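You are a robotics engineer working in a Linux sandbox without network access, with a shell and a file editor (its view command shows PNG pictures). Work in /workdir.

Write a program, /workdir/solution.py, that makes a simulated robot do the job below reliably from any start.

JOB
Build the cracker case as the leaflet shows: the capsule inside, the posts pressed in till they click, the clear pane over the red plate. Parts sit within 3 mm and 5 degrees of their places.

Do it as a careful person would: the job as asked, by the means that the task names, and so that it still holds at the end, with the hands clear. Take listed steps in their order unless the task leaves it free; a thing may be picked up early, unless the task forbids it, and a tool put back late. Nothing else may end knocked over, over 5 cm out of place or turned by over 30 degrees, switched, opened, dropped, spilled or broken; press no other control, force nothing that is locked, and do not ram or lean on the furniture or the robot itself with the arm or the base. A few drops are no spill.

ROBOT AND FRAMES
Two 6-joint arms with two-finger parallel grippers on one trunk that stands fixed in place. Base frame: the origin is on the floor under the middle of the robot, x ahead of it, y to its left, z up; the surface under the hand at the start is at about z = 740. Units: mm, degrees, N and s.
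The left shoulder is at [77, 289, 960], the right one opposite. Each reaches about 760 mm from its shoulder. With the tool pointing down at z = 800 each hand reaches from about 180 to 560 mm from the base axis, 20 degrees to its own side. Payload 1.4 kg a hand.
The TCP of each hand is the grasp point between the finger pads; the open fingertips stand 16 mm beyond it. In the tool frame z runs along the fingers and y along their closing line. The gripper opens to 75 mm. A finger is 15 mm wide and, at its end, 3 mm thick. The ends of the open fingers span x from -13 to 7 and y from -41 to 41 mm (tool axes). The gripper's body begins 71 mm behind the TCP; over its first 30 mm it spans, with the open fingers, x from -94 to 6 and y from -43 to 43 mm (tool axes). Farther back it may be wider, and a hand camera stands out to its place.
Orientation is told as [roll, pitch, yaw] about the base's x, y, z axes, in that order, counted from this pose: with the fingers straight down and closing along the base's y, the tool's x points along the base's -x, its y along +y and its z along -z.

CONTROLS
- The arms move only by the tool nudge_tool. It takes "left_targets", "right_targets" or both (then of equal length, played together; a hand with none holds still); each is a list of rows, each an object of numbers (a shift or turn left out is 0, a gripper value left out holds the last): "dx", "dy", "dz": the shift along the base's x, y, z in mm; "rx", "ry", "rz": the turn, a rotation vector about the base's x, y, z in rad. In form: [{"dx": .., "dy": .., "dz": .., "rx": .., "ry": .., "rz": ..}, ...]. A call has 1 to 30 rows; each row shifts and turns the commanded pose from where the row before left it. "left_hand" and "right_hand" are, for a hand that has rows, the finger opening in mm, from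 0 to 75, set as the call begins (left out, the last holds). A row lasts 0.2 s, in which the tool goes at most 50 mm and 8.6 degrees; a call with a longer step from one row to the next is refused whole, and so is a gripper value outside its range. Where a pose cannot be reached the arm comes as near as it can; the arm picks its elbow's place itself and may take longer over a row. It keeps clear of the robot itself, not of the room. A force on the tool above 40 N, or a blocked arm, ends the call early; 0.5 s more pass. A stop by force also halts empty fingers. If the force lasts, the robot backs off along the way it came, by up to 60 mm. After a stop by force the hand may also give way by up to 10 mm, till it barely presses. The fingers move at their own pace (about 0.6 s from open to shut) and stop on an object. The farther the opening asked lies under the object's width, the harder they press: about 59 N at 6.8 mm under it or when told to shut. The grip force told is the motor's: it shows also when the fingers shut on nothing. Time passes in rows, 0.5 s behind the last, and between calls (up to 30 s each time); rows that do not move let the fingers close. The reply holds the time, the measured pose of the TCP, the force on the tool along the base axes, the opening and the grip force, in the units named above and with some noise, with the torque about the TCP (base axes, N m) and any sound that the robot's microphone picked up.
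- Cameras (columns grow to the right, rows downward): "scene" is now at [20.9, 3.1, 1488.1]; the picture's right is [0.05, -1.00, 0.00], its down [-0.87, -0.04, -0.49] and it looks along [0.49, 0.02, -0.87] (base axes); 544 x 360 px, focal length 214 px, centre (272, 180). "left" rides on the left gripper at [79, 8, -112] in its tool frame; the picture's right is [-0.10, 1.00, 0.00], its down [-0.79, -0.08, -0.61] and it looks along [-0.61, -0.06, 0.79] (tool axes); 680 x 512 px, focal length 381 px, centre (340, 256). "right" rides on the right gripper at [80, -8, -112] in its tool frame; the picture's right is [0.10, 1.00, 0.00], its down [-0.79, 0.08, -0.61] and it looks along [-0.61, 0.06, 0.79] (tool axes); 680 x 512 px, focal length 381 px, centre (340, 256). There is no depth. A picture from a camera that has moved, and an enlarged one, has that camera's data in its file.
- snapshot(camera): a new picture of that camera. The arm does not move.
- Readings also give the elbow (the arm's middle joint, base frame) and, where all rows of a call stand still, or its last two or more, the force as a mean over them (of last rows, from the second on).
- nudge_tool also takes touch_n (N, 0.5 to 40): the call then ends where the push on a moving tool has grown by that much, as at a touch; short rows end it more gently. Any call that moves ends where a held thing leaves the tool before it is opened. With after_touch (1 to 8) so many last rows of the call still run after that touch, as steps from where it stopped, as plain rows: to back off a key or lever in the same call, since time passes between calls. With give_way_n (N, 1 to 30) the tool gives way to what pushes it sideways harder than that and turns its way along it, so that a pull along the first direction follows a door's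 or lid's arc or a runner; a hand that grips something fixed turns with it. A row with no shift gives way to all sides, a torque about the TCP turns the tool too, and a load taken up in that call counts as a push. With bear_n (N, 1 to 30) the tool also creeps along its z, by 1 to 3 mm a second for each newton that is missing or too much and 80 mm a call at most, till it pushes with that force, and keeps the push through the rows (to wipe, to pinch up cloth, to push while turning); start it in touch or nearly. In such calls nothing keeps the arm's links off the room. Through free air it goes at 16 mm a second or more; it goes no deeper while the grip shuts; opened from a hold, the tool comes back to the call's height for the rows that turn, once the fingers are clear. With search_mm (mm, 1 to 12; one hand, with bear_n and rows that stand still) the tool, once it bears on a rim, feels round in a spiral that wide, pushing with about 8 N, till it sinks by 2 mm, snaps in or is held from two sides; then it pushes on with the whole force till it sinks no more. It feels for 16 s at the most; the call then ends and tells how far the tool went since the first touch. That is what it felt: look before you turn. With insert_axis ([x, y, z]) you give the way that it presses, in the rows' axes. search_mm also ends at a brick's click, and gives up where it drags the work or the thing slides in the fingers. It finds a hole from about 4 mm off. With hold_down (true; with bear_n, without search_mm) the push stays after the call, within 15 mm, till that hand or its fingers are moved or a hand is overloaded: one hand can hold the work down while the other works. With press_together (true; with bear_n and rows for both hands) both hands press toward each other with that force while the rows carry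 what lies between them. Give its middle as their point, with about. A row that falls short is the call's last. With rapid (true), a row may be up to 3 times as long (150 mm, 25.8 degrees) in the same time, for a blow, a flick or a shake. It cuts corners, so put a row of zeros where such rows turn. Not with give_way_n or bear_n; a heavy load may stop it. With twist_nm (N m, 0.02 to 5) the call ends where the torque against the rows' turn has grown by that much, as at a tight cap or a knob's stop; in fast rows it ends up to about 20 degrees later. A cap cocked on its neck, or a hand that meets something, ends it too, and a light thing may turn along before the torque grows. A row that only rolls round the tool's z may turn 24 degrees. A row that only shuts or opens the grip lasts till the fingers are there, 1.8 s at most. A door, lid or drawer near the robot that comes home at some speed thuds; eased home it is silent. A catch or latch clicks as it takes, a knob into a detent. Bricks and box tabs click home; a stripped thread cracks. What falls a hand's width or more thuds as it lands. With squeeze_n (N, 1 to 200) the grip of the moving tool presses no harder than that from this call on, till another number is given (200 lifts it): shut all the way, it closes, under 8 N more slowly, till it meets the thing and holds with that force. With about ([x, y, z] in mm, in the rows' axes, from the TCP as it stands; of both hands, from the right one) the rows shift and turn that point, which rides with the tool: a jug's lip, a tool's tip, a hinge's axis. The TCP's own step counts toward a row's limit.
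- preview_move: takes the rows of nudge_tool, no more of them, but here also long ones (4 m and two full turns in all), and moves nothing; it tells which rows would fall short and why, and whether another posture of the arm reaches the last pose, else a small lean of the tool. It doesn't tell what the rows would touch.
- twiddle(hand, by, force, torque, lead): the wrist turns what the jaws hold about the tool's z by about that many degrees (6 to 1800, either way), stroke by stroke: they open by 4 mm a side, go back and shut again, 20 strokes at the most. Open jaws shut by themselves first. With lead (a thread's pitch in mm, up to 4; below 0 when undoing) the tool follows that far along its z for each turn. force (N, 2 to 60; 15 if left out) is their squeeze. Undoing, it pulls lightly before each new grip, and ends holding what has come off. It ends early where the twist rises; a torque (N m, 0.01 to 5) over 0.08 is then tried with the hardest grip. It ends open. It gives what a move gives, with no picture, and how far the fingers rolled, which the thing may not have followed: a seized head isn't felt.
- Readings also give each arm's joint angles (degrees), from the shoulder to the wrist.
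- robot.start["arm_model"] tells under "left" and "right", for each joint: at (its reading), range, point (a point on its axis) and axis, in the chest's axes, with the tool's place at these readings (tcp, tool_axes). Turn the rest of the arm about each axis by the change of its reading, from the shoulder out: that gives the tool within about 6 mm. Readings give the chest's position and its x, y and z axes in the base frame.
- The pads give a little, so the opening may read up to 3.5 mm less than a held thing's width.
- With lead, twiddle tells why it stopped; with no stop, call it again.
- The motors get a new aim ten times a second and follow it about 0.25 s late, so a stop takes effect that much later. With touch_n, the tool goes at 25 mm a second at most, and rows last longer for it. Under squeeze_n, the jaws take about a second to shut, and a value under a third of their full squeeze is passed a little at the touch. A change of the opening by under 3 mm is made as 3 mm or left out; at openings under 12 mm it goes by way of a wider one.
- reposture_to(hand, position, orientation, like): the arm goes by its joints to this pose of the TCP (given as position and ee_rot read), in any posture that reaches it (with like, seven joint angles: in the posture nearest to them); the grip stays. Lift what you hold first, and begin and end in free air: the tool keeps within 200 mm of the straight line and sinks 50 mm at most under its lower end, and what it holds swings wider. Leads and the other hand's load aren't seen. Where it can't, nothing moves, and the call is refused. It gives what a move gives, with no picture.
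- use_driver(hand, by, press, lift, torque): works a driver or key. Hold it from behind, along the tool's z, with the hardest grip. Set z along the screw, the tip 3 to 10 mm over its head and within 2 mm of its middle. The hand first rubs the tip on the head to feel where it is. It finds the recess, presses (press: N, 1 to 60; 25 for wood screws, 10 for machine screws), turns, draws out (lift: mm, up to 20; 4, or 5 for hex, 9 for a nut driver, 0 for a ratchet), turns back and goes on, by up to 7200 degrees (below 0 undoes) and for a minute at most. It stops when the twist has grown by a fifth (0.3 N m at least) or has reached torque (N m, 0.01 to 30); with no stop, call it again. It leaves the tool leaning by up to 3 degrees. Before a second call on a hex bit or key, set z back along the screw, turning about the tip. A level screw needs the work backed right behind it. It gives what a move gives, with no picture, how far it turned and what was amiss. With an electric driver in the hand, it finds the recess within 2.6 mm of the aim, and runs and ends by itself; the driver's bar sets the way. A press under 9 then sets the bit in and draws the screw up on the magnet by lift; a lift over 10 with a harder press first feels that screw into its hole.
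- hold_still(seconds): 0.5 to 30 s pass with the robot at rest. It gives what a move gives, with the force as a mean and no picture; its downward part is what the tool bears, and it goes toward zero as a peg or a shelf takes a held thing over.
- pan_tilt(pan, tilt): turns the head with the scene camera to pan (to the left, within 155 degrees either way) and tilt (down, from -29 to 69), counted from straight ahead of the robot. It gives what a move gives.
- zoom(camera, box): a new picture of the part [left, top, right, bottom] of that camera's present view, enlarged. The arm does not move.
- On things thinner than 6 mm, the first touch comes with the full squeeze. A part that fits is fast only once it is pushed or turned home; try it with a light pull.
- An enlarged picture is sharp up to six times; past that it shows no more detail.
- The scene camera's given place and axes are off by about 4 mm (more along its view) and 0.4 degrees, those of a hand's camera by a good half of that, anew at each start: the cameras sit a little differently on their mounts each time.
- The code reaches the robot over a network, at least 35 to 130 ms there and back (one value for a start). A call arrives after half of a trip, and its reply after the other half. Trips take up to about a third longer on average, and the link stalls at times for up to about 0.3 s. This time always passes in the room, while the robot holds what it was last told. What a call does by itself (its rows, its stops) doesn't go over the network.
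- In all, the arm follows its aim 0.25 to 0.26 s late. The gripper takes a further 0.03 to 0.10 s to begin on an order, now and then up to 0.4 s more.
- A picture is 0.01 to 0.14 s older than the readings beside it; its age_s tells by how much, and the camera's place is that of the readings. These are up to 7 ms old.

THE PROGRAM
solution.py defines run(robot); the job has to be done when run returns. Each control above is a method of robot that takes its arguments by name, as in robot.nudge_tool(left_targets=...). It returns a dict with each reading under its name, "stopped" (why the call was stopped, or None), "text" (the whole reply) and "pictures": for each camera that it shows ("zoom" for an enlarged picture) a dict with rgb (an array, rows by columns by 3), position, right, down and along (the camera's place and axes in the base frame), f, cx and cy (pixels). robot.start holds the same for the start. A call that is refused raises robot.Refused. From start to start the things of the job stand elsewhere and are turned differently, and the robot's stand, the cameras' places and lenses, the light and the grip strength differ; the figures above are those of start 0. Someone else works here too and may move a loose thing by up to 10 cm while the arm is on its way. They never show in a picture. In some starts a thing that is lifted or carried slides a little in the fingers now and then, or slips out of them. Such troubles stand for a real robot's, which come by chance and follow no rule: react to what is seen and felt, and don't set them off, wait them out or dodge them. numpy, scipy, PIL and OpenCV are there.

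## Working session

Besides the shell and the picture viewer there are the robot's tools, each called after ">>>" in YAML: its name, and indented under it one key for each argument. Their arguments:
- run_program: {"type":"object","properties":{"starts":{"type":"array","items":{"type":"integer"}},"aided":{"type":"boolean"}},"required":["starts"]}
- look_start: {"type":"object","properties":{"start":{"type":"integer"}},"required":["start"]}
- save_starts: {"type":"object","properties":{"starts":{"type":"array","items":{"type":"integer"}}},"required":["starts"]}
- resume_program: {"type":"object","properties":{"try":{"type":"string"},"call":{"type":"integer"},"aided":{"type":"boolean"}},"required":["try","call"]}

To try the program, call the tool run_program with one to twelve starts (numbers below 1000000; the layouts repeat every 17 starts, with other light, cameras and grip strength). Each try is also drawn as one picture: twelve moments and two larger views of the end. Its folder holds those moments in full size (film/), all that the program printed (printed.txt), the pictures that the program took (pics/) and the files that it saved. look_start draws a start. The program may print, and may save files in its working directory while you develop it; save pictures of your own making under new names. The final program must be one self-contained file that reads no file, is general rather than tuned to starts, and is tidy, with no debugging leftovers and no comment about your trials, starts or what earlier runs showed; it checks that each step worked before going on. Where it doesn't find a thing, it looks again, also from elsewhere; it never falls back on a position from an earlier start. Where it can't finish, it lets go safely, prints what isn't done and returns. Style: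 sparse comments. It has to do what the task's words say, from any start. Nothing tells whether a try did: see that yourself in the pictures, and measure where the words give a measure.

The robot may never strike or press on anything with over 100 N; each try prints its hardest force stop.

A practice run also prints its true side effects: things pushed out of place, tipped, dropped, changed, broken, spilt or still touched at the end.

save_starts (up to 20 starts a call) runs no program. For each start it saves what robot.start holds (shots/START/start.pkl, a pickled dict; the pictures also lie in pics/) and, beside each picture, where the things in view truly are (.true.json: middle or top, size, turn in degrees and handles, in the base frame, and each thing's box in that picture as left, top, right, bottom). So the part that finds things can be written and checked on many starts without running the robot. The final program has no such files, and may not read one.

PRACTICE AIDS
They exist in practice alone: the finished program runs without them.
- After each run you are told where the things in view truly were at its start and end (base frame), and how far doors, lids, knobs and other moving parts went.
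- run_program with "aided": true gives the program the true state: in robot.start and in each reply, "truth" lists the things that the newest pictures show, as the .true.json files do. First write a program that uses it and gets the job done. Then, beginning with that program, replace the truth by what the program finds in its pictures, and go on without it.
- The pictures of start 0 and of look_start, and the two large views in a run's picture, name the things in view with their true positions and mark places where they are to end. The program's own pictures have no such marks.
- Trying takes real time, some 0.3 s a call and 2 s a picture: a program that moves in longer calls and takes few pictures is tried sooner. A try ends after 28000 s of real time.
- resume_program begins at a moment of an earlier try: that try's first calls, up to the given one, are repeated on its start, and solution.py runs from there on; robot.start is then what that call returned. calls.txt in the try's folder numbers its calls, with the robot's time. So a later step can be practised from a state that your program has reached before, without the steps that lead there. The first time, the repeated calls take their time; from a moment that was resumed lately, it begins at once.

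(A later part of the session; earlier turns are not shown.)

```bash
cd /workdir && sed -n 700,1120p final_solution.py
```

```text
        poses = links(self.side, np.clip(qs, *RANGE.T))[6]
        rows, aim = [], self.aim
        for goal in poses:
            distance, angle = apart(aim, goal)
            for pose in between(aim, goal, int(max(distance / 45, angle / 8)) + 1):
                step = np.round(pose[:3, 3] - aim[:3, 3], 1)
                spin = np.round(Rotation.from_matrix(pose[:3, :3] @ aim[:3, :3].T).as_rotvec(), 3)
                aim = aim.copy()
                aim[:3, 3] += step
                aim[:3, :3] = Rotation.from_rotvec(spin).as_matrix() @ aim[:3, :3]
                rows.append((dict(zip(ROW_KEYS, map(float, np.r_[step, spin]))), aim))
        for k in range(0, len(rows), 30):
            batch, aims = zip(*rows[k:k + 30])
            self.take(self.robot.nudge_tool(**{self.name + '_targets': list(batch)}, **options))
            self.aim = aims[-1]
            reason, snap = self.reply['stopped'], 'snap' in self.reply['text']
            if reason:
                self.resync()
            if snap and self.held and self.held.shape is POST:
                raise Clicked('a post has clicked')
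            if reason:
                raise Failed('the %s arm was stopped: %s' % (self.name, reason))

    def resync(self):
        """Makes the aim known again after the robot has changed it by itself."""
        self.aim = self.read.copy()
        try:
            self.take(self.robot.reposture_to(hand=self.name, position=list(self.reply[self.name + '_position']),
                                              orientation=list(self.reply[self.name + '_ee_rot']),
                                              like=list(self.reply[self.name + '_joint angles'])))
        except self.robot.Refused:
            pass

    def sweep(self, path, pace=5.0, **options):
        """Follows a path of joint angles from the present aim, easing in and out."""
        path = np.vstack([self.told, path])
        length = np.r_[0, np.cumsum(np.abs(np.diff(path, axis=0) * (1, 1, 1, 0.8, 0.8, 0.7)).max(1) + 1e-6)]
        count = int(length[-1] / pace * 1.3) + 3
        t = np.arange(1, count + 1) / count
        s = length[-1] * (t - np.sin(2 * np.pi * t) / (4 * np.pi))
        self.play(np.array([np.interp(s, length, column) for column in path.T]).T, **options)
        if self.lag > 1.8:
            self.resync()

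    def grip(self, opening, rows=4, **options):
        self.play([self.told] * rows, opening, **options)

    def lead(self, motion):
        """How far the aim has to lie beyond the joints for them to make this motion against their friction."""
        share = np.clip(np.abs(motion) / 0.3 - 0.25, 0, 1)
        now = np.clip(self.told - self.q - self.bias, -FRICTION, FRICTION)
        return self.bias + share * FRICTION * np.sign(motion) + (1 - share) * now

    def note_lag(self, motion, weight):
        """Learns the joints' sag from a move through free air."""
        if self.lag > 4.5:
            self.resync()
            raise Failed('the %s arm is held up' % self.name)
        self.bias += weight * (np.abs(motion) > 0.5) * np.clip(self.told - self.q - self.lead(motion), -0.8, 0.8)

    def push(self, q, point, force, torque=(0, 0, 0)):
        """The lead of the aim that makes the hand bear on a point with a force (N) and a torque (N m)."""
        frames = links(self.side, q)
        return (moments(frames, point, force) + [F[:3, a] @ torque for F, a in zip(frames, AXES)]) / STIFFNESS

    def path_to(self, pose, step):
        goal = links(self.side, self.reading_for(pose))[6]
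        distance, angle = apart(self.read, goal)
        return joints(self.side, between(self.read, goal, int(max(distance, angle * 4) / step) + 2))

    def line(self, pose, step=6.0, free=True, **options):
        """Moves the hand straight to a pose, in rows of that many mm."""
        path, start = self.path_to(pose, step), self.q
        self.play(path + self.lead(path[-1] - start), **options)
        if free:
            self.note_lag(path[-1] - start, 0.5)

    def settle(self, pose, near=2.5, tries=3):
        """Corrects the aim till the hand is that near a pose."""
        for _ in range(tries):
            distance, angle = apart(self.hand.pose, pose)
            if distance < near and angle < near * 0.6:
                break
            self.line(pose)

    def approach(self, pose):
        """Backs off and comes down to a pose, each joint always from the same side, so that friction and play repeat."""
        goal = self.reading_for(pose)
        down = goal - joints(self.side, raised(links(self.side, goal)[6], 10))
        way = np.where(down > -0.2, 1, -1)
        back = goal - down - way * np.maximum(1.0 - down * way, 0)
        count = int(np.abs(back - self.q).max() / 2) + 2
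        start = np.linspace(self.told, back + self.bias - FRICTION * way, count + 1)[1:]
        path = goal - down * np.array([1, 0.6, 0.25, 0, 0])[:, None] + self.lead(way)
        self.play(np.vstack([start, path]))
        self.note_lag(way, 0.7)


# ---------------------------------------------------------------- finding things on the table

class Chart:
    """A view of the whole table, as maps of its paints on level planes."""

    CELL = 3.0
    X, Y = np.arange(60, 960, CELL), np.arange(-640, 680, CELL)

    def __init__(self, view):
        self.view, self.maps = view, {}
        middle = view.project(spots(range(320, 660, 8), range(-300, 300, 8), TABLE))
        column, row = middle[view.inside(middle)].astype(int).T
        self.shades = view.shades - np.median(view.shades[row, column], axis=0)

    def level(self, image, z):
        pixels = self.view.project(spots(self.X, self.Y, z)).reshape(len(self.X), len(self.Y), 2)
        return cv2.remap(image, pixels.astype(np.float32), None, cv2.INTER_LINEAR)

    def map(self, paint, z):
        if (paint, z) not in self.maps:
            off = (((self.shades - COLOURS[paint]) / SPREADS[paint]) ** 2).sum(-1)
            self.maps[paint, z] = self.level((1 / (1 + off ** 2)).astype(np.float32), z)
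        return self.maps[paint, z]

    def marks(self, base, bodies, known):
        """The bodies' marks in the frame of base; if its pose is known, only those that show from here."""
        marks = []
        for body in bodies:
            for points, paint, weight in body.shape.marks:
                share = weight / len(points)
                if known:
                    world = apply(body.pose, points)
                    depth, shown, _ = self.view.cast(self.view.project(world), bodies)
                    in_front = depth > apply(inv(self.view.camera.pose), world)[:, 2] - 12
                    points = points[in_front if weight > 0 else shown != PAINT[paint]]
                marks.append((apply(inv(base.pose) @ body.pose, points), paint, share))
        return marks

    def search(self, base, bodies, known):
        """Up to four poses of base in which the marks of the bodies that go with it match, each with its score."""
        marks = self.marks(base, bodies, known)
        full = max(sum(weight * len(points) for points, _, weight in marks if weight > 0), 0.2)
        pad, z = 45, base.at[2]
        X, Y = self.X[pad:-pad], self.Y[pad:-pad]
        away = known * (np.hypot(X[:, None] - base.at[0], Y - base.at[1]) > 200)
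        peaks = []
        for yaw in yaw_of(base.pose) + np.arange(0, 360, 5):
            score = np.zeros((len(X), len(Y)), np.float32)
            for points, paint, weight in marks:
                for x, y, height in apply(turn('z', yaw), points):
                    i, j = (pad + int(np.clip(round(v / self.CELL), -pad, pad)) for v in (x, y))
                    score += np.float32(weight / full) * self.map(paint, round(z + height))[i:i + len(X), j:j + len(Y)]
            score = cv2.blur(score, (2, 2)) - 9 * away - known * abs(wrap(yaw - yaw_of(base.pose))) / 900
            for _ in range(2):
                i, j = np.unravel_index(score.argmax(), score.shape)
                peaks.append((float(score[i, j]), flat(X[i] - self.CELL / 2, Y[j] - self.CELL / 2, z, yaw)))
                score[max(i - 8, 0):i + 9, max(j - 8, 0):j + 9] = -9
        best = []
        for score, pose in sorted(peaks, key=lambda peak: -peak[0]):
            if all(score > rival - 0.25 and not np.less(apart(pose, other), (25, 40)).all() for rival, other in best):
                best.append((score, pose))
        return best[:4]

    def front_edge(self):
        """The x of the table's near edge."""
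        middle = np.abs(self.Y + 100) < 220
        wood = np.median(self.map('wood', TABLE)[:, middle], axis=1)
        light = np.median(self.level(self.shades[..., 0].copy(), TABLE)[:, middle], axis=1)
        rows = np.flatnonzero((self.X > 150) & (self.X < 400))
        steps = [(light[i:i + 2].mean() - light[i - 2:i].mean()) * wood[i:i + 10].mean() for i in rows]
        return self.X[rows[np.argmax(steps)]]

    def papers(self):
        """Boxes (pose, half sizes) round the leaflets that stand at the back and the card that lies flat."""
        white = cv2.morphologyEx((self.map('white', TABLE) > 0.3).astype(np.uint8), cv2.MORPH_OPEN, np.ones((3, 3)))
        white = cv2.morphologyEx(white, cv2.MORPH_CLOSE, np.ones((5, 5)))
        white = cv2.morphologyEx(white, cv2.MORPH_OPEN, np.ones((5, 5)))
        count, labels = cv2.connectedComponents(white)
        boxes = []
        for k in range(1, count):
            i, j = np.nonzero(labels == k)
            x, y = self.X[i], self.Y[j]
            if len(i) < 1200 or np.median(x) < 250:
                continue
            if np.median(x) < 620:
                boxes.append((shift((x.min() + x.max()) / 2, (y.min() + y.max()) / 2, TABLE), (np.ptp(x) / 2, np.ptp(y) / 2, 2)))
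                continue
            feet = np.array([(x[j == c].min(), self.Y[c]) for c in np.unique(j)])
            before = self.map('wood', TABLE)[[i[j == c].min() - 6 for c in np.unique(j)], np.unique(j)]
            if np.mean(before > 0.4) < 0.5:
                continue
            yaw = max(range(-20, 21), key=lambda a: np.histogram(feet @ turn('z', a)[:2, 0], np.arange(300, 1100, 6))[0].max())
            along, across = (feet @ turn('z', yaw)[:2, :2]).T
            counts, bins = np.histogram(along, np.arange(300, 1100, 6))
            foot = bins[counts.argmax()]
            across = across[np.abs(along - foot) < 60]
            pose = turn('z', yaw) @ shift(foot, (across.min() + across.max()) / 2, TABLE) @ turn('y', 8) @ shift(100)
            boxes.append((pose, (100, np.ptp(across) / 2 + 10, 280)))
        return boxes


# ---------------------------------------------------------------- planning

BODY = [(shift(-20, 0, 846), (180, 400, 47)), (shift(-120, 0, 1200), (100, 80, 330)), (shift(-30, 0, 1480), (90, 70, 100))]
TABLE_TOP = shift(500, 0, TABLE - 200), (2000, 2000, 200)


@functools.cache
def hand_balls(opening, side):
    """Balls (x, y, z, radius) that fill a gripper, in its tool frame."""
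    balls = [(x, s * (opening / 2 + r), z, r) for s in (-1, 1) for z, r, back, count in
             ((14.5, 1.5, -8, 3), (5, 2.5, -17, 4), (-5, 3.3, -26, 4), (-14, 4, -33, 5), (-28, 9, -43, 4), (-44, 14, -54, 3))
             for x in np.linspace(back, 7 - r, count)]
    balls += [(x, y, -70, 21) for x in (-74, -43, -12) for y in (-32, 0, 32)]
    balls += [(-44, 0, -110, 36), (-44, 0, -166, 42), (20, 8 * side, -123, 12), (50, 8 * side, -123, 12), (86, 8 * side, -121, 21)]
    return np.array(balls, float)


@functools.cache
def outline(shape):
    """Balls without size along the edges of a shape's bounds."""
    points = []
    for low, high in shape.bounds:
        corners = np.array(list(itertools.product(*zip(low, high))))
        for a, b in itertools.combinations(corners, 2):
            if (a != b).sum() == 1:
                points += list(np.linspace(a, b, int(np.abs(a - b).max() / 16) + 2))
    points = np.array(points)
    points = points[np.unique(np.round(points / 6), axis=0, return_index=True)[1]]
    return np.c_[points, np.zeros(len(points))]


def carried(T, balls):
    points = apply(T, balls[:, :3])
    return np.concatenate([points, np.broadcast_to(balls[:, 3:], points.shape[:-1] + (1,))], -1)


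def arm_balls(side, q, opening, load=()):
    """Balls that fill an arm; load lists (pose in the hand, shape) of what it holds."""
    frames = links(side, q)
    upper = np.array([(0, 0, z, 48) for z in (130, 200, 264)], float)
    fore = np.array([(x, 0, 60, 46) for x in (10, 70, 130, 190, 245)], float)
    return np.concatenate([carried(frames[1], upper), carried(frames[2], fore), carried(frames[6], hand_balls(opening, side))]
                          + [carried(frames[6] @ T, outline(shape)) for T, shape in load], -2)


class Obstacles:
    """Boxes, given as (pose, half sizes), and balls."""

    def __init__(self, boxes, balls=()):
        self.boxes = [(inv(T).astype(np.float32), np.float32(half)) for T, half in boxes]
        self.balls = np.array([b for b in balls if b[3] > 8 or b[3] < 2], np.float32).reshape(-1, 4)

    def clearance(self, balls, enough=40.0):
        """The least gap of each set of balls (..., n, 4)."""
        points, radii = balls[..., :3].reshape(-1, 3).astype(np.float32), balls[..., 3].ravel()
        gap = np.full(len(points), enough)
        for T, half in self.boxes:
            centre, extent = -T[:3, 3] @ T[:3, :3], half @ np.abs(T[:3, :3]) + enough
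            near = np.flatnonzero(points[:, 2] - radii < centre[2] + extent[2])
            near = near[(np.abs(points[near, :2] - centre[:2]) < extent[:2] + radii[near, None]).all(1)]
            d = np.abs(points[near] @ T[:3, :3].T + T[:3, 3]) - half
            d = np.linalg.norm(np.maximum(d, 0), axis=1) + np.minimum(d.max(1), 0)
            gap[near] = np.minimum(gap[near], d - radii[near])
        if len(self.balls):
            low, high = self.balls[:, :3].min(0) - 150, self.balls[:, :3].max(0) + 150
            near = np.flatnonzero(((points > low) & (points < high)).all(1))
            d = (cdist(points[near], self.balls[:, :3]) - self.balls[:, 3]).min(1, initial=1e3) - radii[near]
            gap[near] = np.minimum(gap[near], d - 25)
        return gap.reshape(balls.shape[:-1]).min(-1)


def boxes_of(body, pose=None):
    pose = body.pose if pose is None else pose
    return [(pose @ shift(*(low + high) / 2), (high - low) / 2) for low, high in body.shape.bounds]


def strain(q):
    """Grows toward the joints' limits, and is infinite at them. A stretched elbow's room counts in mm of reach."""
    room = np.minimum(q - RANGE[:, 0], RANGE[:, 1] - q)
    room[..., 2] = np.minimum(room[..., 2], (q[..., 2] - STRAIGHT) ** 2 / 51 - 5)
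    least = room.min(-1)
    return np.where(least > 1, 3 * np.exp(-np.maximum(room, 0) / 9).sum(-1) + 4 * np.maximum(4 - least, 0), np.inf)


def crowding(gap):
    return np.where(gap > 0, 3 * np.exp(-np.maximum(gap, 0) / 7) + 4 * np.maximum(2 - gap, 0), np.inf)


def find_route(start, goal, clearance):
    """Joint angles to pass on the way from start to goal, with as much room as can be had."""
    rng = np.random.default_rng(1)
    ends = clearance(np.array([start, goal]))

    def judge(vias):
        path = np.concatenate([np.broadcast_to(start, (len(vias), 1, 6)), vias, np.broadcast_to(goal, (len(vias), 1, 6))], 1)
        steps = np.diff(path, axis=1)
        q = (path[:, :-1, None] + steps[:, :, None] * np.linspace(0, 1, count)[:, None]).reshape(len(vias), -1, 6)
        to_ends = np.abs(q[:, :, None] - (start, goal)).max(-1)
        wanted = np.minimum((np.minimum(ends, 28) + 1.2 * to_ends).min(-1), 28)
        gap = clearance(q)
        short = np.maximum(wanted - gap, 0)
        safe = (gap > np.minimum(0.6 * wanted, wanted - 2)).all(1)
        return np.linalg.norm(steps, axis=2).sum(1) + (short ** 2).mean(1) * 6 + short.max(1) * 6 + 300 * ~safe, short.max(1), safe

    count = int(np.abs(goal - start).max() / 8) + 6
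    best = np.linspace(start, goal, 5)[None, 1:-1]
    cost, short, safe = (a[0] for a in judge(best))
    for attempt, spread in enumerate((0, 14, 10, 7, 5, 3, 2) * 4):
        if short < 3 or (safe and attempt and attempt % 7 == 0):
            break
        if spread:
            tries = best + rng.normal(size=(24, 3, 6)) * spread * (rng.random((24, 3, 1)) < 0.6) * rng.random((24, 1, 1))
        else:
            shares = np.sort(rng.random((48, 3, 1)), 1)
            shares[:24, 0], shares[12:36, 2] = 0, 1
            back, fold = rng.random((48, 1, 1)) * 45 * rng.uniform(0.5, 1, (48, 3, 1)), rng.uniform(-0.4, 1.1, (48, 1, 1))
            tries = start + shares * (goal - start) + back * (np.array([0, -1, 0, 1, 0, 0]) + fold * (0, 0, 1, -1, 0, 0))
            tries += rng.normal(size=tries.shape) * attempt * 0.7
        tries = np.clip(tries, RANGE[:, 0] + 2, RANGE[:, 1] - 2)
        costs, shorts, safes = judge(tries)
        k = costs.argmin()
        if costs[k] < cost:
            best, cost, short, safe = tries[k:k + 1], costs[k], shorts[k], safes[k]
    if not safe:
        raise Failed('there is no free way for the arm')
    return np.vstack([best[0], goal])


class Kind:
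    """How a kind of part is taken and put in.

    grasps are tool poses in the part's frame, each with its cost; turns are the yaws that leave the
    part the same; lift frees it from where it stands; entry is the height over its place at which it is
    lined up; play is how loosely it sits there.
    """

    def __init__(self, grasps, costs, turns, width, opening, lift, entry, play):
        self.grasps, self.costs, self.turns = grasps, costs, turn('z', np.array(turns, float))
        self.width, self.opening, self.lift, self.entry, self.play = width, opening, lift, entry, play


def kinds():
    quarters = range(0, 360, 90)
    yaw, tilt = grid(range(0, 360, 20), range(0, 60, 10))
    capsule = Kind(shift(z=29) @ pointing(yaw, tilt), (tilt / 35) ** 2, range(0, 360, 20), 41, 66, 36, 17,
                   (0.8, 0.8, 0.8, 0.5, 0.5, 0.1))
    yaw, tilt = grid(quarters, range(-4, 50, 8))
    post = Kind(shift(z=POST_HEIGHT - 12) @ pointing(yaw, tilt), ((tilt - 12) / 20) ** 2, quarters, 20, 44, 44, TENON + 10,
                (0.4, 0.4, 0.3, 0.3, 0.3, 1))
    yaw, tilt, x = grid((0, 180), range(-24, 60, 8), (0, -14, -28, -44))
    pane = Kind(turn('z', yaw) @ shift(x, 0, PANE - 13) @ pointing(0, tilt), (tilt / 30) ** 2 + (x / 25) ** 2,
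                (0, 180), 3, 24, 42, POST_HEIGHT + 10, (0.6, 0.3, 0.8, 0.2, 0.2, 0.2))
    yaw, tilt, x, y = grid(quarters, range(0, 50, 10), (0, -20), (-68, 68))
    frame = Kind(turn('z', yaw) @ shift(x, y, 23) @ pointing(0, tilt), (tilt / 30) ** 2 + (x / 25) ** 2, quarters, 36, 62, 36, 20,
                 (1.5, 1.5, 0.8, 0.5, 0.5, 1))
    yaw, tilt = grid(range(0, 360, 15), range(0, 64, 8))
    lid = Kind(shift(z=32) @ pointing(yaw, tilt), (tilt / 35) ** 2, quarters, 26, 54, 38, 16, (1.2, 1.2, 0.8, 0.5, 0.5, 1))
    return {CAPSULE: capsule, POST: post, BLUE_PANE: pane, CLEAR_PANE: pane, FRAME: frame, LID: lid}


KINDS = kinds()
CAPSULE_PLACE = shift()
POST_PLACES = [flat(0, 0, 0, yaw) @ shift(SOCKET, SOCKET) for yaw in range(0, 360, 90)]
PANE_PLACES = [flat(0, 0, 0, yaw) @ shift(0, -SOCKET) for yaw in range(0, 360, 90)]
FRAME_PLACE = shift(z=POST_HEIGHT - SKIRT)
LID_PLACE = raised(FRAME_PLACE, 20 - PLUG)
MEETINGS = flat(*grid(range(280, 481, 40), range(-120, 121, 40), (870, 930), range(0, 360, 15)))
HAND_OVER = 2.5


def taking_costs(side, kind, pose):
    """The strain of each grasp on a part at this pose (..., 4, 4)."""
    tool = pose[..., None, :, :] @ kind.grasps
    return kind.costs + 0.5 * (strain(joints(side, tool)) + strain(joints(side, raised(tool, kind.lift))))


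def putting_costs(side, kind, place, grasps):
    """The strain of each turn and grasp for a place (..., 4, 4)."""
    tool = (place[..., None, :, :] @ kind.turns)[..., None, :, :] @ grasps
    low, needed, high = (strain(joints(side, raised(tool, height))) for height in (0, kind.entry - 6, kind.entry + 12))
    return 0.5 * low + np.minimum(high, needed + 9)


def meeting_costs(side, kind, grasps):
    """The strain of each meeting place and grasp."""
    tool = MEETINGS[:, None] @ grasps
    return 0.5 * (strain(joints(side, tool)) + strain(joints(side, raised(tool, kind.lift))))


def passing_costs(side, kind, holds):
    """The cost of handing a part over, for each hold of the arm on that side and each grasp of the other."""
    ours, theirs = carried(holds, hand_balls(kind.opening, side)), carried(kind.grasps, hand_balls(kind.opening, -side))
    gaps = np.array([(cdist(theirs[..., :3].reshape(-1, 3), hand[:, :3]) - hand[:, 3]).min(1) for hand in ours])
    cost = crowding((gaps.reshape(len(holds), *theirs.shape[:2]) - theirs[..., 3]).min(-1) - 12)
    i, j = np.nonzero(np.isfinite(cost))
    if len(i):
        cost[i, j] += (meeting_costs(side, kind, holds)[:, i] + meeting_costs(-side, kind, kind.grasps)[:, j]).min(0)
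    return cost + kind.costs + HAND_OVER


def ring_grasps():
    yaw, tilt = grid(range(0, 360, 15), range(0, 32, 8))
    return shift(z=2 + 5 * np.sin(np.radians(tilt))) @ pointing(yaw, tilt) @ shift(-2, 0, -16), (tilt / 14) ** 2


def slides(shape, start, goals, obstacles):
    """The least gap that a shape keeps while it slides from start to each goal, beyond its first moves."""
    balls = outline(shape)
    balls = balls[balls[:, 2] == balls[:, 2].min()] + (0, 0, 1, 0)
    step = inv(start) @ goals
    yaws = np.degrees(np.arctan2(step[:, 1, 0], step[:, 0, 0]))
    gaps = [obstacles.clearance(carried(start @ flat(step[:, 0, 3] * t, step[:, 1, 3] * t, 0, yaws * t), balls))
            for t in np.linspace(0, 1, 7)]
    return np.min(gaps[1:], 0), gaps[-1], gaps[0]


def tall(boxes):
    return Obstacles([(T, (*half[:2], half[2] + 60)) for T, half in boxes])


def rack_place(rack, panes, boxes, edge):
    """Where the pane holder is best drawn to, a little nearer, so that an arm reaches all its panes."""
```

```bash
cd /workdir && sed -n 1120,1520p final_solution.py
```

```text
    """Where the pane holder is best drawn to, a little nearer, so that an arm reaches all its panes."""
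    pull, yaw = grid(np.linspace(-35, 35, 9), np.linspace(-20, 20, 9))
    goals = rack.pose @ flat(0, pull, 0, yaw)
    cost = 1.2 * (np.abs(pull) + np.abs(yaw) > 0) + np.abs(pull) / 60 + np.abs(yaw) / 20
    for pane in panes:
        best = np.min([taking_costs(side, KINDS[pane.shape], goals @ pane.T).min(-1) for side in (1, -1)], 0)
        cost += np.minimum(best, 30) + np.clip(best - 1.5, 0, 30)
    on_way, _, now = slides(rack.shape, rack.pose, goals, tall(boxes))
    return goals[np.argmin(cost + 100 * ((on_way < np.minimum(now, 8)) | (goals[:, 0, 3] < edge + 110)))]


def job_costs(goals, kind, poses, places):
    """For each pose of the plinth, the strain of moving parts of a kind from their poses to their places on it."""
    pairs = np.full((len(goals), len(poses), len(places)), 30.0)
    for side in (1, -1):
        taking = np.array([taking_costs(side, kind, pose) for pose in poses])
        use = np.argsort(taking.min(0))[:60]
        use = use[np.isfinite(taking.min(0)[use])]
        for k, place in enumerate(places if len(use) else ()):
            putting = putting_costs(side, kind, goals @ place, kind.grasps[use]).min(1)
            pairs[:, :, k] = np.minimum(pairs[:, :, k], (putting[:, None] + taking[:, use]).min(-1))
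    pairs += np.maximum(pairs - 3, 0)
    return np.min([pairs[:, range(len(poses)), order].sum(1) for order in itertools.permutations(range(len(places)))], 0)


def work_place(plinth, jobs, boxes, edge, dragging):
    """Where the plinth is best slid to.

    jobs lists (kind, poses of its parts, places on the plinth); dragging tells the cost of a slide for the arms.
    """
    start, obstacles = plinth.pose, tall(boxes)

    def best_of(x, y, yaw):
        goals = np.concatenate([start[None], flat(start[0, 3] + x, start[1, 3] + y, start[2, 3], yaw_of(start) + yaw)])
        cost = np.r_[0, 1.2 + np.hypot(x, y) / 150 + np.abs(yaw) / 60]
        on_way, there, now = slides(plinth.shape, start, goals, obstacles)
        free = (on_way > np.minimum(now - 1, 7)) & (there > 7) & (apply(goals, square(85, 0, 1))[..., 0].min(1) > edge)
        free &= obstacles.clearance(carried(goals, np.array([(0, 0, 0, 90.0)]))) > 0
        free[0] = True
        goals, cost = goals[free], (cost + crowding(np.maximum(there, 0) + 4))[free]
        cost += sum(job_costs(goals, *job) for job in jobs)
        goal, least = start, cost[0]
        for k in np.argsort(cost)[:250]:
            if cost[k] + 0.5 > least:
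                break
            total = cost[k] + 0.4 * dragging(goals[k])
            if total < least:
                goal, least = goals[k], total
        return goal, np.r_[(goal - start)[:2, 3], wrap(yaw_of(goal) - yaw_of(start))]

    _, move = best_of(*grid(np.arange(edge + 85, 600, 16) - start[0, 3], range(-192, 193, 16), range(-45, 46, 9)))
    return best_of(*np.array(grid(range(-36, 13, 4), range(-16, 17, 4), range(-9, 10, 3))) + move[:, None])[0]


# ---------------------------------------------------------------- looking and moving

STANDING = (0.4, 0.4, 0.1, 0.03, 0.03, 0.15)
PUSHED = (2.5, 2.5, 0.1, 0.05, 0.05, 1.2)
SLID = (1.2, 0, 1.2, 0, 1.2, 0)
FOUND = (6, 6, 0.3, 0.05, 0.05, 3.5)
FLOPPED = (1, 0.4, 0.2, 1.3, 0.05, 0.4)
LEANING = (2, 2, 1.5, 9, 9, 3)


class Bench:
    """The table, the things on it, and the ways to look at them and move about them."""

    def __init__(self, robot):
        self.robot = robot
        self.arms = Arm('left', robot), Arm('right', robot)
        self.lenses = {name: dict(picture) for name, picture in robot.start['pictures'].items()}
        self.head, self.edge = Node(np.eye(4)), 0.0
        self.fixtures = BODY + [(shift(500, 0, TABLE), (300, 600, 160))]
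        self.plinth = Node(shift(z=TABLE + PLINTH_HEIGHT), shape=PLINTH, name='the plinth')
        self.capsule, self.frame, self.lid, self.holder, self.rack = (
            Node(shift(z=TABLE), shape=shape, name=name) for shape, name in
            ((CAPSULE, 'the capsule'), (FRAME, 'the top frame'), (LID, 'the lid'), (POST_HOLDER, 'the post holder'),
             (PANE_HOLDER, 'the pane holder')))
        self.posts = [Node(shift(x, 0, 22), (0.3, 0.3, 0.3, 0.5, 0.5, 1.5), self.holder, POST, 'a post') for x in POST_SLOTS]
        self.panes = [Node(shift(0, y, 10), (1.5, 0.4, 0.2, 1, 0.05, 0.4), self.rack, shape, name) for y, (shape, name) in
                      zip(PANE_SLOTS, [(BLUE_PANE, 'a blue pane'), (CLEAR_PANE, 'the clear pane')] + [(BLUE_PANE, 'a blue pane')] * 2)]
        self.things, self.lost, self.mishaps = [], [], 0

    def other(self, arm):
        return self.arms[arm is self.arms[0]]

    def group(self, base):
        return [thing for thing in self.things if base in thing.chain()]

    @property
    def bases(self):
        return [thing for thing in self.things if thing.parent is None]

    @property
    def standing(self):
        return [thing for thing in self.things if thing.chain()[-1] in self.bases]

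    @property
    def scene(self):
        return self.things + [limb for arm in self.arms for limb in arm.limbs]

    def whim(self, count):
        """Chance costs, so that a step that has failed is tried in another way."""
        return np.random.default_rng(self.mishaps).random(count) * min(self.mishaps, 2)

    # -- looking

    def picture(self, arm=None, points=None, margin=12):
        """A picture from a hand's camera or the head's, enlarged on the points."""
        name, camera = (arm.name, arm.camera) if arm else ('scene', self.head)
        lens, picture = View(self.lenses[name], camera), None
        if points is not None:
            pixels = np.clip(lens.project(points), 0, lens.size)
            half = lens.size / 2 * max(((np.ptp(pixels, axis=0) + 2 * margin) / lens.size).max(), 1 / 6)
            if half[0] < 0.42 * lens.size[0]:
                middle = np.clip((pixels.min(0) + pixels.max(0)) / 2, half, lens.size - half)
                window = [int(v) for v in np.r_[middle - half, middle + half]]
                picture = self.robot.zoom(camera=name, box=window)['pictures']['zoom']
        if picture is None:
            picture = self.robot.snapshot(camera=name)['pictures'][name]
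        if arm:
            arm.place(camera_pose(picture) @ inv(arm.camera.T))
        return View(picture, camera)

    def match(self, views, arms, search, slack):
        """Fits the hands and all things to the views, after the things in search are loosened by slack."""
        for base in self.bases:
            base.loosen(STANDING)
        for thing in self.things:
            if thing.parent:
                thing.loosen((0.08, 0.05))
        for thing in search:
            if thing.parent:
                thing.loosen(np.multiply(SLID, slack), inv(thing.T))
            else:
                thing.loosen(np.multiply(PUSHED, slack))
        self.head.loosen((0.1, 0.01))
        rough = [([view], self.standing, view.camera.parent) for view in views if view.camera.parent]
        rough += [(views, self.group(thing), thing) for thing in search]
        rough += [([view for view in views if view.camera is arm.camera], [arm.held], arm.jaws) for arm in arms if arm.held]
        nodes = self.things + [arm.hand for arm in arms] + [arm.jaws for arm in arms if arm.held]
        nodes += [self.head] * any(view.camera is self.head for view in views)
        return fit(views, self.things, self.scene, nodes, rough)

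    def look(self, subjects, cameras, search=(), needed=0.45):
        """Measures the subjects with these cameras (arms, or None for the head's); keeps nothing if they don't match."""
        views = [self.picture(arm, None if arm else self.corners(subjects)) for arm in cameras]
        arms = [arm for arm in self.arms if arm.held or arm in cameras]
        nodes = self.things + [node for arm in self.arms for node in (arm.hand, arm.jaws)] + [self.head]

        def state():
            return [(node.T, node.cov) for node in nodes]

        def restore(saved):
            for node, (T, cov) in zip(nodes, saved):
                node.T, node.cov = T, cov

        before, outcomes = state(), []
        for slack in (1, 3.5)[:1 + bool(search)]:
            restore(before)
            match = self.match(views, arms, search, slack)
            weakest = min([match.weakest(thing) for thing in search if not thing.parent], default=1)
            shares = [min(match.share(thing), 0.2 + weakest) for thing in subjects]
            outcomes.append((sum(shares) - 0.01 * slack, shares, match, state()))
            if min(shares, default=1) > 0.76:
                break
        _, shares, match, after = max(outcomes, key=lambda outcome: outcome[0])
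        if min(shares, default=1) < needed:
            restore(before)
            raise Failed(subjects[np.argmin(shares)].name + ' is not seen where it was')
        restore(after)
        for arm in arms:
            if match.share(camera=arm.camera) > 0.4 or arm.held in subjects:
                arm.learn()
        return match

    def corners(self, things):
        return np.vstack([apply(thing.pose, outline(thing.shape)[:, :3]) for thing in things])

    def locate(self, base, chart, known):
        """Moves a thing to where its colours and edges match the chart best, if they match well."""
        group, before, outcomes = self.group(base), base.T, []
        heights = {before[2, 3]}
        if base in self.lost:
            heights |= {TABLE, self.plinth.at[2], self.frame.at[2] + 20 if self.frame.parent else TABLE}
        for z in heights:
            base.T = raised(before, z - before[2, 3])
            starts = chart.search(base, group, known) + [(0.55, before)] * (known and base not in self.lost)
            if [thing.shape for thing in group] == [PANE_HOLDER, CLEAR_PANE]:
                # With so little colour left, the holder has to be found by its edges.
                starts += [(0.4, step @ before) for step in shift(*grid(range(-96, 97, 16), range(-96, 97, 16)))]
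            for score, pose in starts:
                base.put(pose, FOUND)
                match = fit([chart.view], group, self.scene if known else group, [base], [([chart.view], group, base)])
                found, total = match.tally(base)
                share = (found + 1.8 * (pose is not before)) / (total + 3)
                outcomes.append((score + 2 * share, score, share, base.T))
        _, score, share, pose = max(outcomes, key=lambda outcome: outcome[0])
        good = min(score, share) > 0.28 and score + share > 0.95 + 0.3 * (base in self.lost)
        base.put(pose if good else before, FOUND)
        return good

    def charts(self, missing):
        """Charts of the table: from the head at three angles, then from each hand."""
        for pan, tilt in ((0, 56), (12, 50), (-12, 62)):
            self.robot.pan_tilt(pan=pan, tilt=tilt)
            self.lenses['scene'] = self.robot.snapshot(camera='scene')['pictures']['scene']
            self.head.put(camera_pose(self.lenses['scene']), (4, 0.4))
            yield Chart(self.picture(None, box((170, 900), (-470, 470), (TABLE, TABLE + 20))))
        for arm in sorted(self.arms, key=lambda arm: -arm.side * missing[0].at[1]):
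            if self.overlook(arm, missing[0].at if self.edge else np.array([450, 200 * arm.side, TABLE]), 20):
                chart = Chart(self.picture(arm))
                self.park(arm)
                yield chart

    def survey(self):
        """Finds all that stands on the table, from more than one place if need be."""
        for arm in self.arms:
            self.park(arm)
        known, first = bool(self.edge), None
        self.things = self.things or [self.plinth, self.capsule, self.frame, self.lid, self.holder, self.rack] + self.posts + self.panes
        bases = [base for base in self.bases if any(thing.shape.marks for thing in self.group(base))]
        missing = list(bases)
        for chart in self.charts(missing):
            first = first or chart
            missing[:] = [base for base in missing if not self.locate(base, chart, known)]
            if not missing:
                break
        else:
            raise Failed(missing[0].name + ' is not found')
        self.lost = []
        if not known:
            self.edge, self.fixtures = first.front_edge(), BODY + [TABLE_TOP] + first.papers()
        bases.sort(key=lambda base: base.at[1])
        batches = [bases[k:k + 2] for k in range(0, len(bases), 2)]
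        views = [self.picture(None, self.corners([t for base in batch for t in self.group(base)]), 5) for batch in batches]
        rough = [([view], self.group(base), base) for view, batch in zip(views, batches) for base in batch]
        fit(views, self.things, self.scene, self.things + [self.head], rough)
        for base in bases:
            base.loosen((0.7, 0.7, 0.2, 0.05, 0.05, 0.3))

    # -- moving

    def boxes(self, *but):
        return [b for thing in self.standing if thing not in but for b in boxes_of(thing)]

    def balls(self, arm, q, opening=None):
        load = [(arm.load, arm.held.shape)] if arm.held else []
        return arm_balls(arm.side, q, round(arm.width if opening is None else opening), load)

    def obstacles(self, arm, *but):
        other = self.other(arm)
        return Obstacles(self.fixtures + self.boxes(*but), self.balls(other, joints(other.side, other.hand.pose)))

    def travel(self, arm, pose, opening=None):
        """Takes the hand round all obstacles to a pose."""
        obstacles = self.obstacles(arm)
        start, goal = np.clip(joints(arm.side, np.array([arm.hand.pose, pose])), *RANGE.T)
        if apart(links(arm.side, goal)[6], pose)[0] > 10:
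            raise Failed('a place is out of reach')
        wide = max(arm.width, opening or 0)
        route = find_route(start, goal, lambda q: obstacles.clearance(self.balls(arm, q, wide)))
        arm.sweep([arm.reading_for(T) for T in links(arm.side, route)[6]], 5.0 if arm.held else 6.5, opening=opening)

    def park(self, arm):
        q = np.array([50 * arm.side, -8, 100, 80, 0, 0.0])
        if np.abs(arm.q - q).max() > 10:
            self.travel(arm, links(arm.side, q)[6])

    def overlook(self, arm, target, slant, square_to=(0, 0, 0), busy=()):
        """Aims a hand's camera at a target, at about that slant from straight down; tells whether it can.

        It looks square to a direction if it can, and keeps clear of the balls busy, or else of the other arm.
        """
        other, sight = self.other(arm), np.array([-0.31, 0, 0.95])
        yaw, tilt, roll, distance = grid(range(0, 360, 15), slant - 18 + np.arange(-24, 25, 12), range(-75, 76, 25), (230, 280, 340, 420))
        tools = pointing(yaw, tilt)
        tools[:, :3, :3] = tools[:, :3, :3] @ Rotation.from_rotvec(roll[:, None] * sight, degrees=True).as_matrix()
        sights = apply(tools, [sight])[:, 0]
        tools[:, :3, 3] = target - sights * distance[:, None] - apply(tools, [arm.camera.T[:3, 3]])[:, 0]
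        q = joints(arm.side, tools)
        cost = (strain(q) + 3 * (sights @ square_to) ** 2 + ((tilt + 18 - slant) / 22) ** 2 + (roll / 70) ** 2
                + np.abs(distance - 420 + 3 * slant) / 200 + np.abs(q - arm.q).max(1) / 150 + self.whim(len(q)))
        use = np.argsort(cost)[:800]
        blocker = arm_balls(other.side, joints(other.side, other.hand.pose), 0)
        balls = self.balls(arm, q[use])
        room = Obstacles(self.fixtures + self.boxes(), busy if len(busy) else blocker).clearance(balls, 70.0)
        lines = target - sights[use, None] * distance[use, None, None] * np.linspace(0.35, 1, 6)[:, None]
        hidden = -Obstacles([], blocker).clearance(np.concatenate([lines, 0 * lines[..., :1]], -1), 0.0)
        cost = cost[use] + crowding(room - 22) + np.minimum(hidden / 10, 4) - Obstacles(BODY).clearance(balls, 60.0) / 6
        k = use[cost.argmin()]
        if np.isfinite(cost.min()):
            self.travel(arm, tools[k])
        return np.isfinite(cost.min())

    def watch(self, worker, pose, end):
        """The cameras for a task at a pose: the worker's, and the other arm's, brought to look along the pose's y.

        That arm keeps clear of the worker's way to the pose end; if it can't, the head's camera stands in.
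        """
        way = np.array([worker.hand.pose, *between(worker.hand.pose, end, 3)])
        busy = self.balls(worker, joints(worker.side, way)).reshape(-1, 4)
        arm = self.other(worker)
        return [worker, arm if self.overlook(arm, pose[:3, 3], 60, pose[:3, 0], busy) else None]

    def room(self, arm, part, tools, opening):
        obstacles = Obstacles(self.fixtures + self.boxes(part))
        return crowding(obstacles.clearance(arm_balls(arm.side, joints(arm.side, tools), opening)))

    def dragging(self, base, goal, holds, opening):
        """The cost of dragging a thing to a pose, for each arm and each of these holds on it."""
        obstacles = Obstacles(self.fixtures + self.boxes(*self.group(base)))
        tools = np.array([raised(base.pose, 42), base.pose, *between(base.pose, goal, 6)])[:, None] @ holds
        costs = []
        for arm in self.arms:
            q = joints(arm.side, tools)
            cost = strain(q[[0, 1, -1]]).sum(0)
            use = np.isfinite(cost)
            cost[use] += 2 * crowding(obstacles.clearance(arm_balls(arm.side, q[:, use], opening)).min(0) - 10)
            costs.append(cost)
        return np.array(costs)

    def putting(self, arm, part, places, grasps):
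        """The cost of putting a part in, for each place, turn and grasp."""
        kind, places = KINDS[part.shape], self.plinth.pose @ np.array(places)
        tools = (places[:, None] @ kind.turns)[:, :, None] @ grasps
        return putting_costs(arm.side, kind, places, grasps) + np.minimum(self.room(arm, part, tools, kind.width + 12), 25)

    def choose(self, parts, places):
        """The part to move next, with the arm that takes it, its grasp and its place, so that the others can follow."""
        kind = KINDS[parts[0].shape]
        taking = np.array([[taking_costs(arm.side, kind, part.pose) + self.whim(len(kind.grasps))
                            + self.room(arm, part, part.pose @ kind.grasps, kind.opening) for part in parts] for arm in self.arms])
        putting = np.array([self.putting(arm, parts[0], places, kind.grasps).min(1) for arm in self.arms])
        cost = taking[:, :, None] + putting[:, None]
        if cost.min((0, 3)).max() > 2 * HAND_OVER:
            passing = np.array([passing_costs(arm.side, kind, kind.grasps) - 0.7 * kind.costs[:, None] for arm in self.arms])
            cost = np.minimum(cost, taking[:, :, None] + (passing[:, None] + putting[::-1, :, None]).min(-1)[:, None])
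        least, each = np.minimum(cost.min((0, 3)), 40), range(len(parts))
        order = min(itertools.permutations(range(len(places))), key=lambda order: least[each, order].sum())
        k = least[each, order].argmin()
        cost = cost[:, k, order[k]]
        if not np.isfinite(cost.min()):
            raise Failed(parts[k].name + ' is out of reach')
        arm, grasp = np.unravel_index(cost.argmin(), cost.shape)
        return parts[k], self.arms[arm], kind.grasps[grasp], places[order[k]]


# ---------------------------------------------------------------- the job

TRIES = 5


class Job(Bench):
    """The steps of the job."""

    def __init__(self, robot):
        super().__init__(robot)
        self.placed, self.taken_from, self.rack_goal = [], None, None

    @property
    def troubles(self):
        return Failed, self.robot.Refused, ValueError

    def hover(self, arm, thing, grasp, lift, opening):
        """Brings the open hand over a grasp on a thing, and measures it from there."""
        self.park(self.other(arm))
        doubt = np.sqrt(np.trace(arm.calibration.predict(joints(arm.side, thing.pose @ grasp))[1][:3, :3]))
        self.travel(arm, raised(thing.pose @ grasp, lift + min(doubt, 20)), opening)
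        for _ in range(2):
            try:
                self.look([thing], [arm], search=thing.chain()[-1:])
            except Failed:
                if not thing.parent:
                    raise
                thing.loosen(LEANING if thing.shape is POST else np.multiply(FLOPPED, 2))
                self.look([thing], [arm], [thing] * 3, 0.6)
            over = raised(thing.pose @ grasp, lift - 6)
            if np.linalg.norm((over - arm.hand.pose)[:2, 3]) < 4:
                break
            arm.line(over)

    def close_on(self, arm, thing, grasp, width, sink=0.0):
        pose = thing.pose @ grasp @ inv(arm.jaws.T)
        arm.line(pose)
        arm.settle(pose)
        if apart(arm.hand.pose, pose)[0] > 8:
            raise Failed('the hand does not get to ' + thing.name)
        if sink:
            arm.line(raised(pose, -sink), free=False)
        arm.grip(0)
        if not width - 4 < arm.width < width + 2.5:
            raise Failed('the fingers did not close on ' + thing.name)

    def hold(self, arm, part, grasp):
        """Notes that the fingers have closed on a part, and centred it."""
        off = log6(inv(arm.jaws.pose) @ part.pose @ grasp)
        part.parent, arm.held = arm.jaws, part
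        part.put(exp6(off * (1, 0, 1, 0, 1, 0)) @ inv(grasp), (0, 0, 0, 0, 0, 1.5 * (part is self.lid)))
        part.loosen((1, 0.15, 1, 0.25, 1, 0.15), inv(part.T))
```

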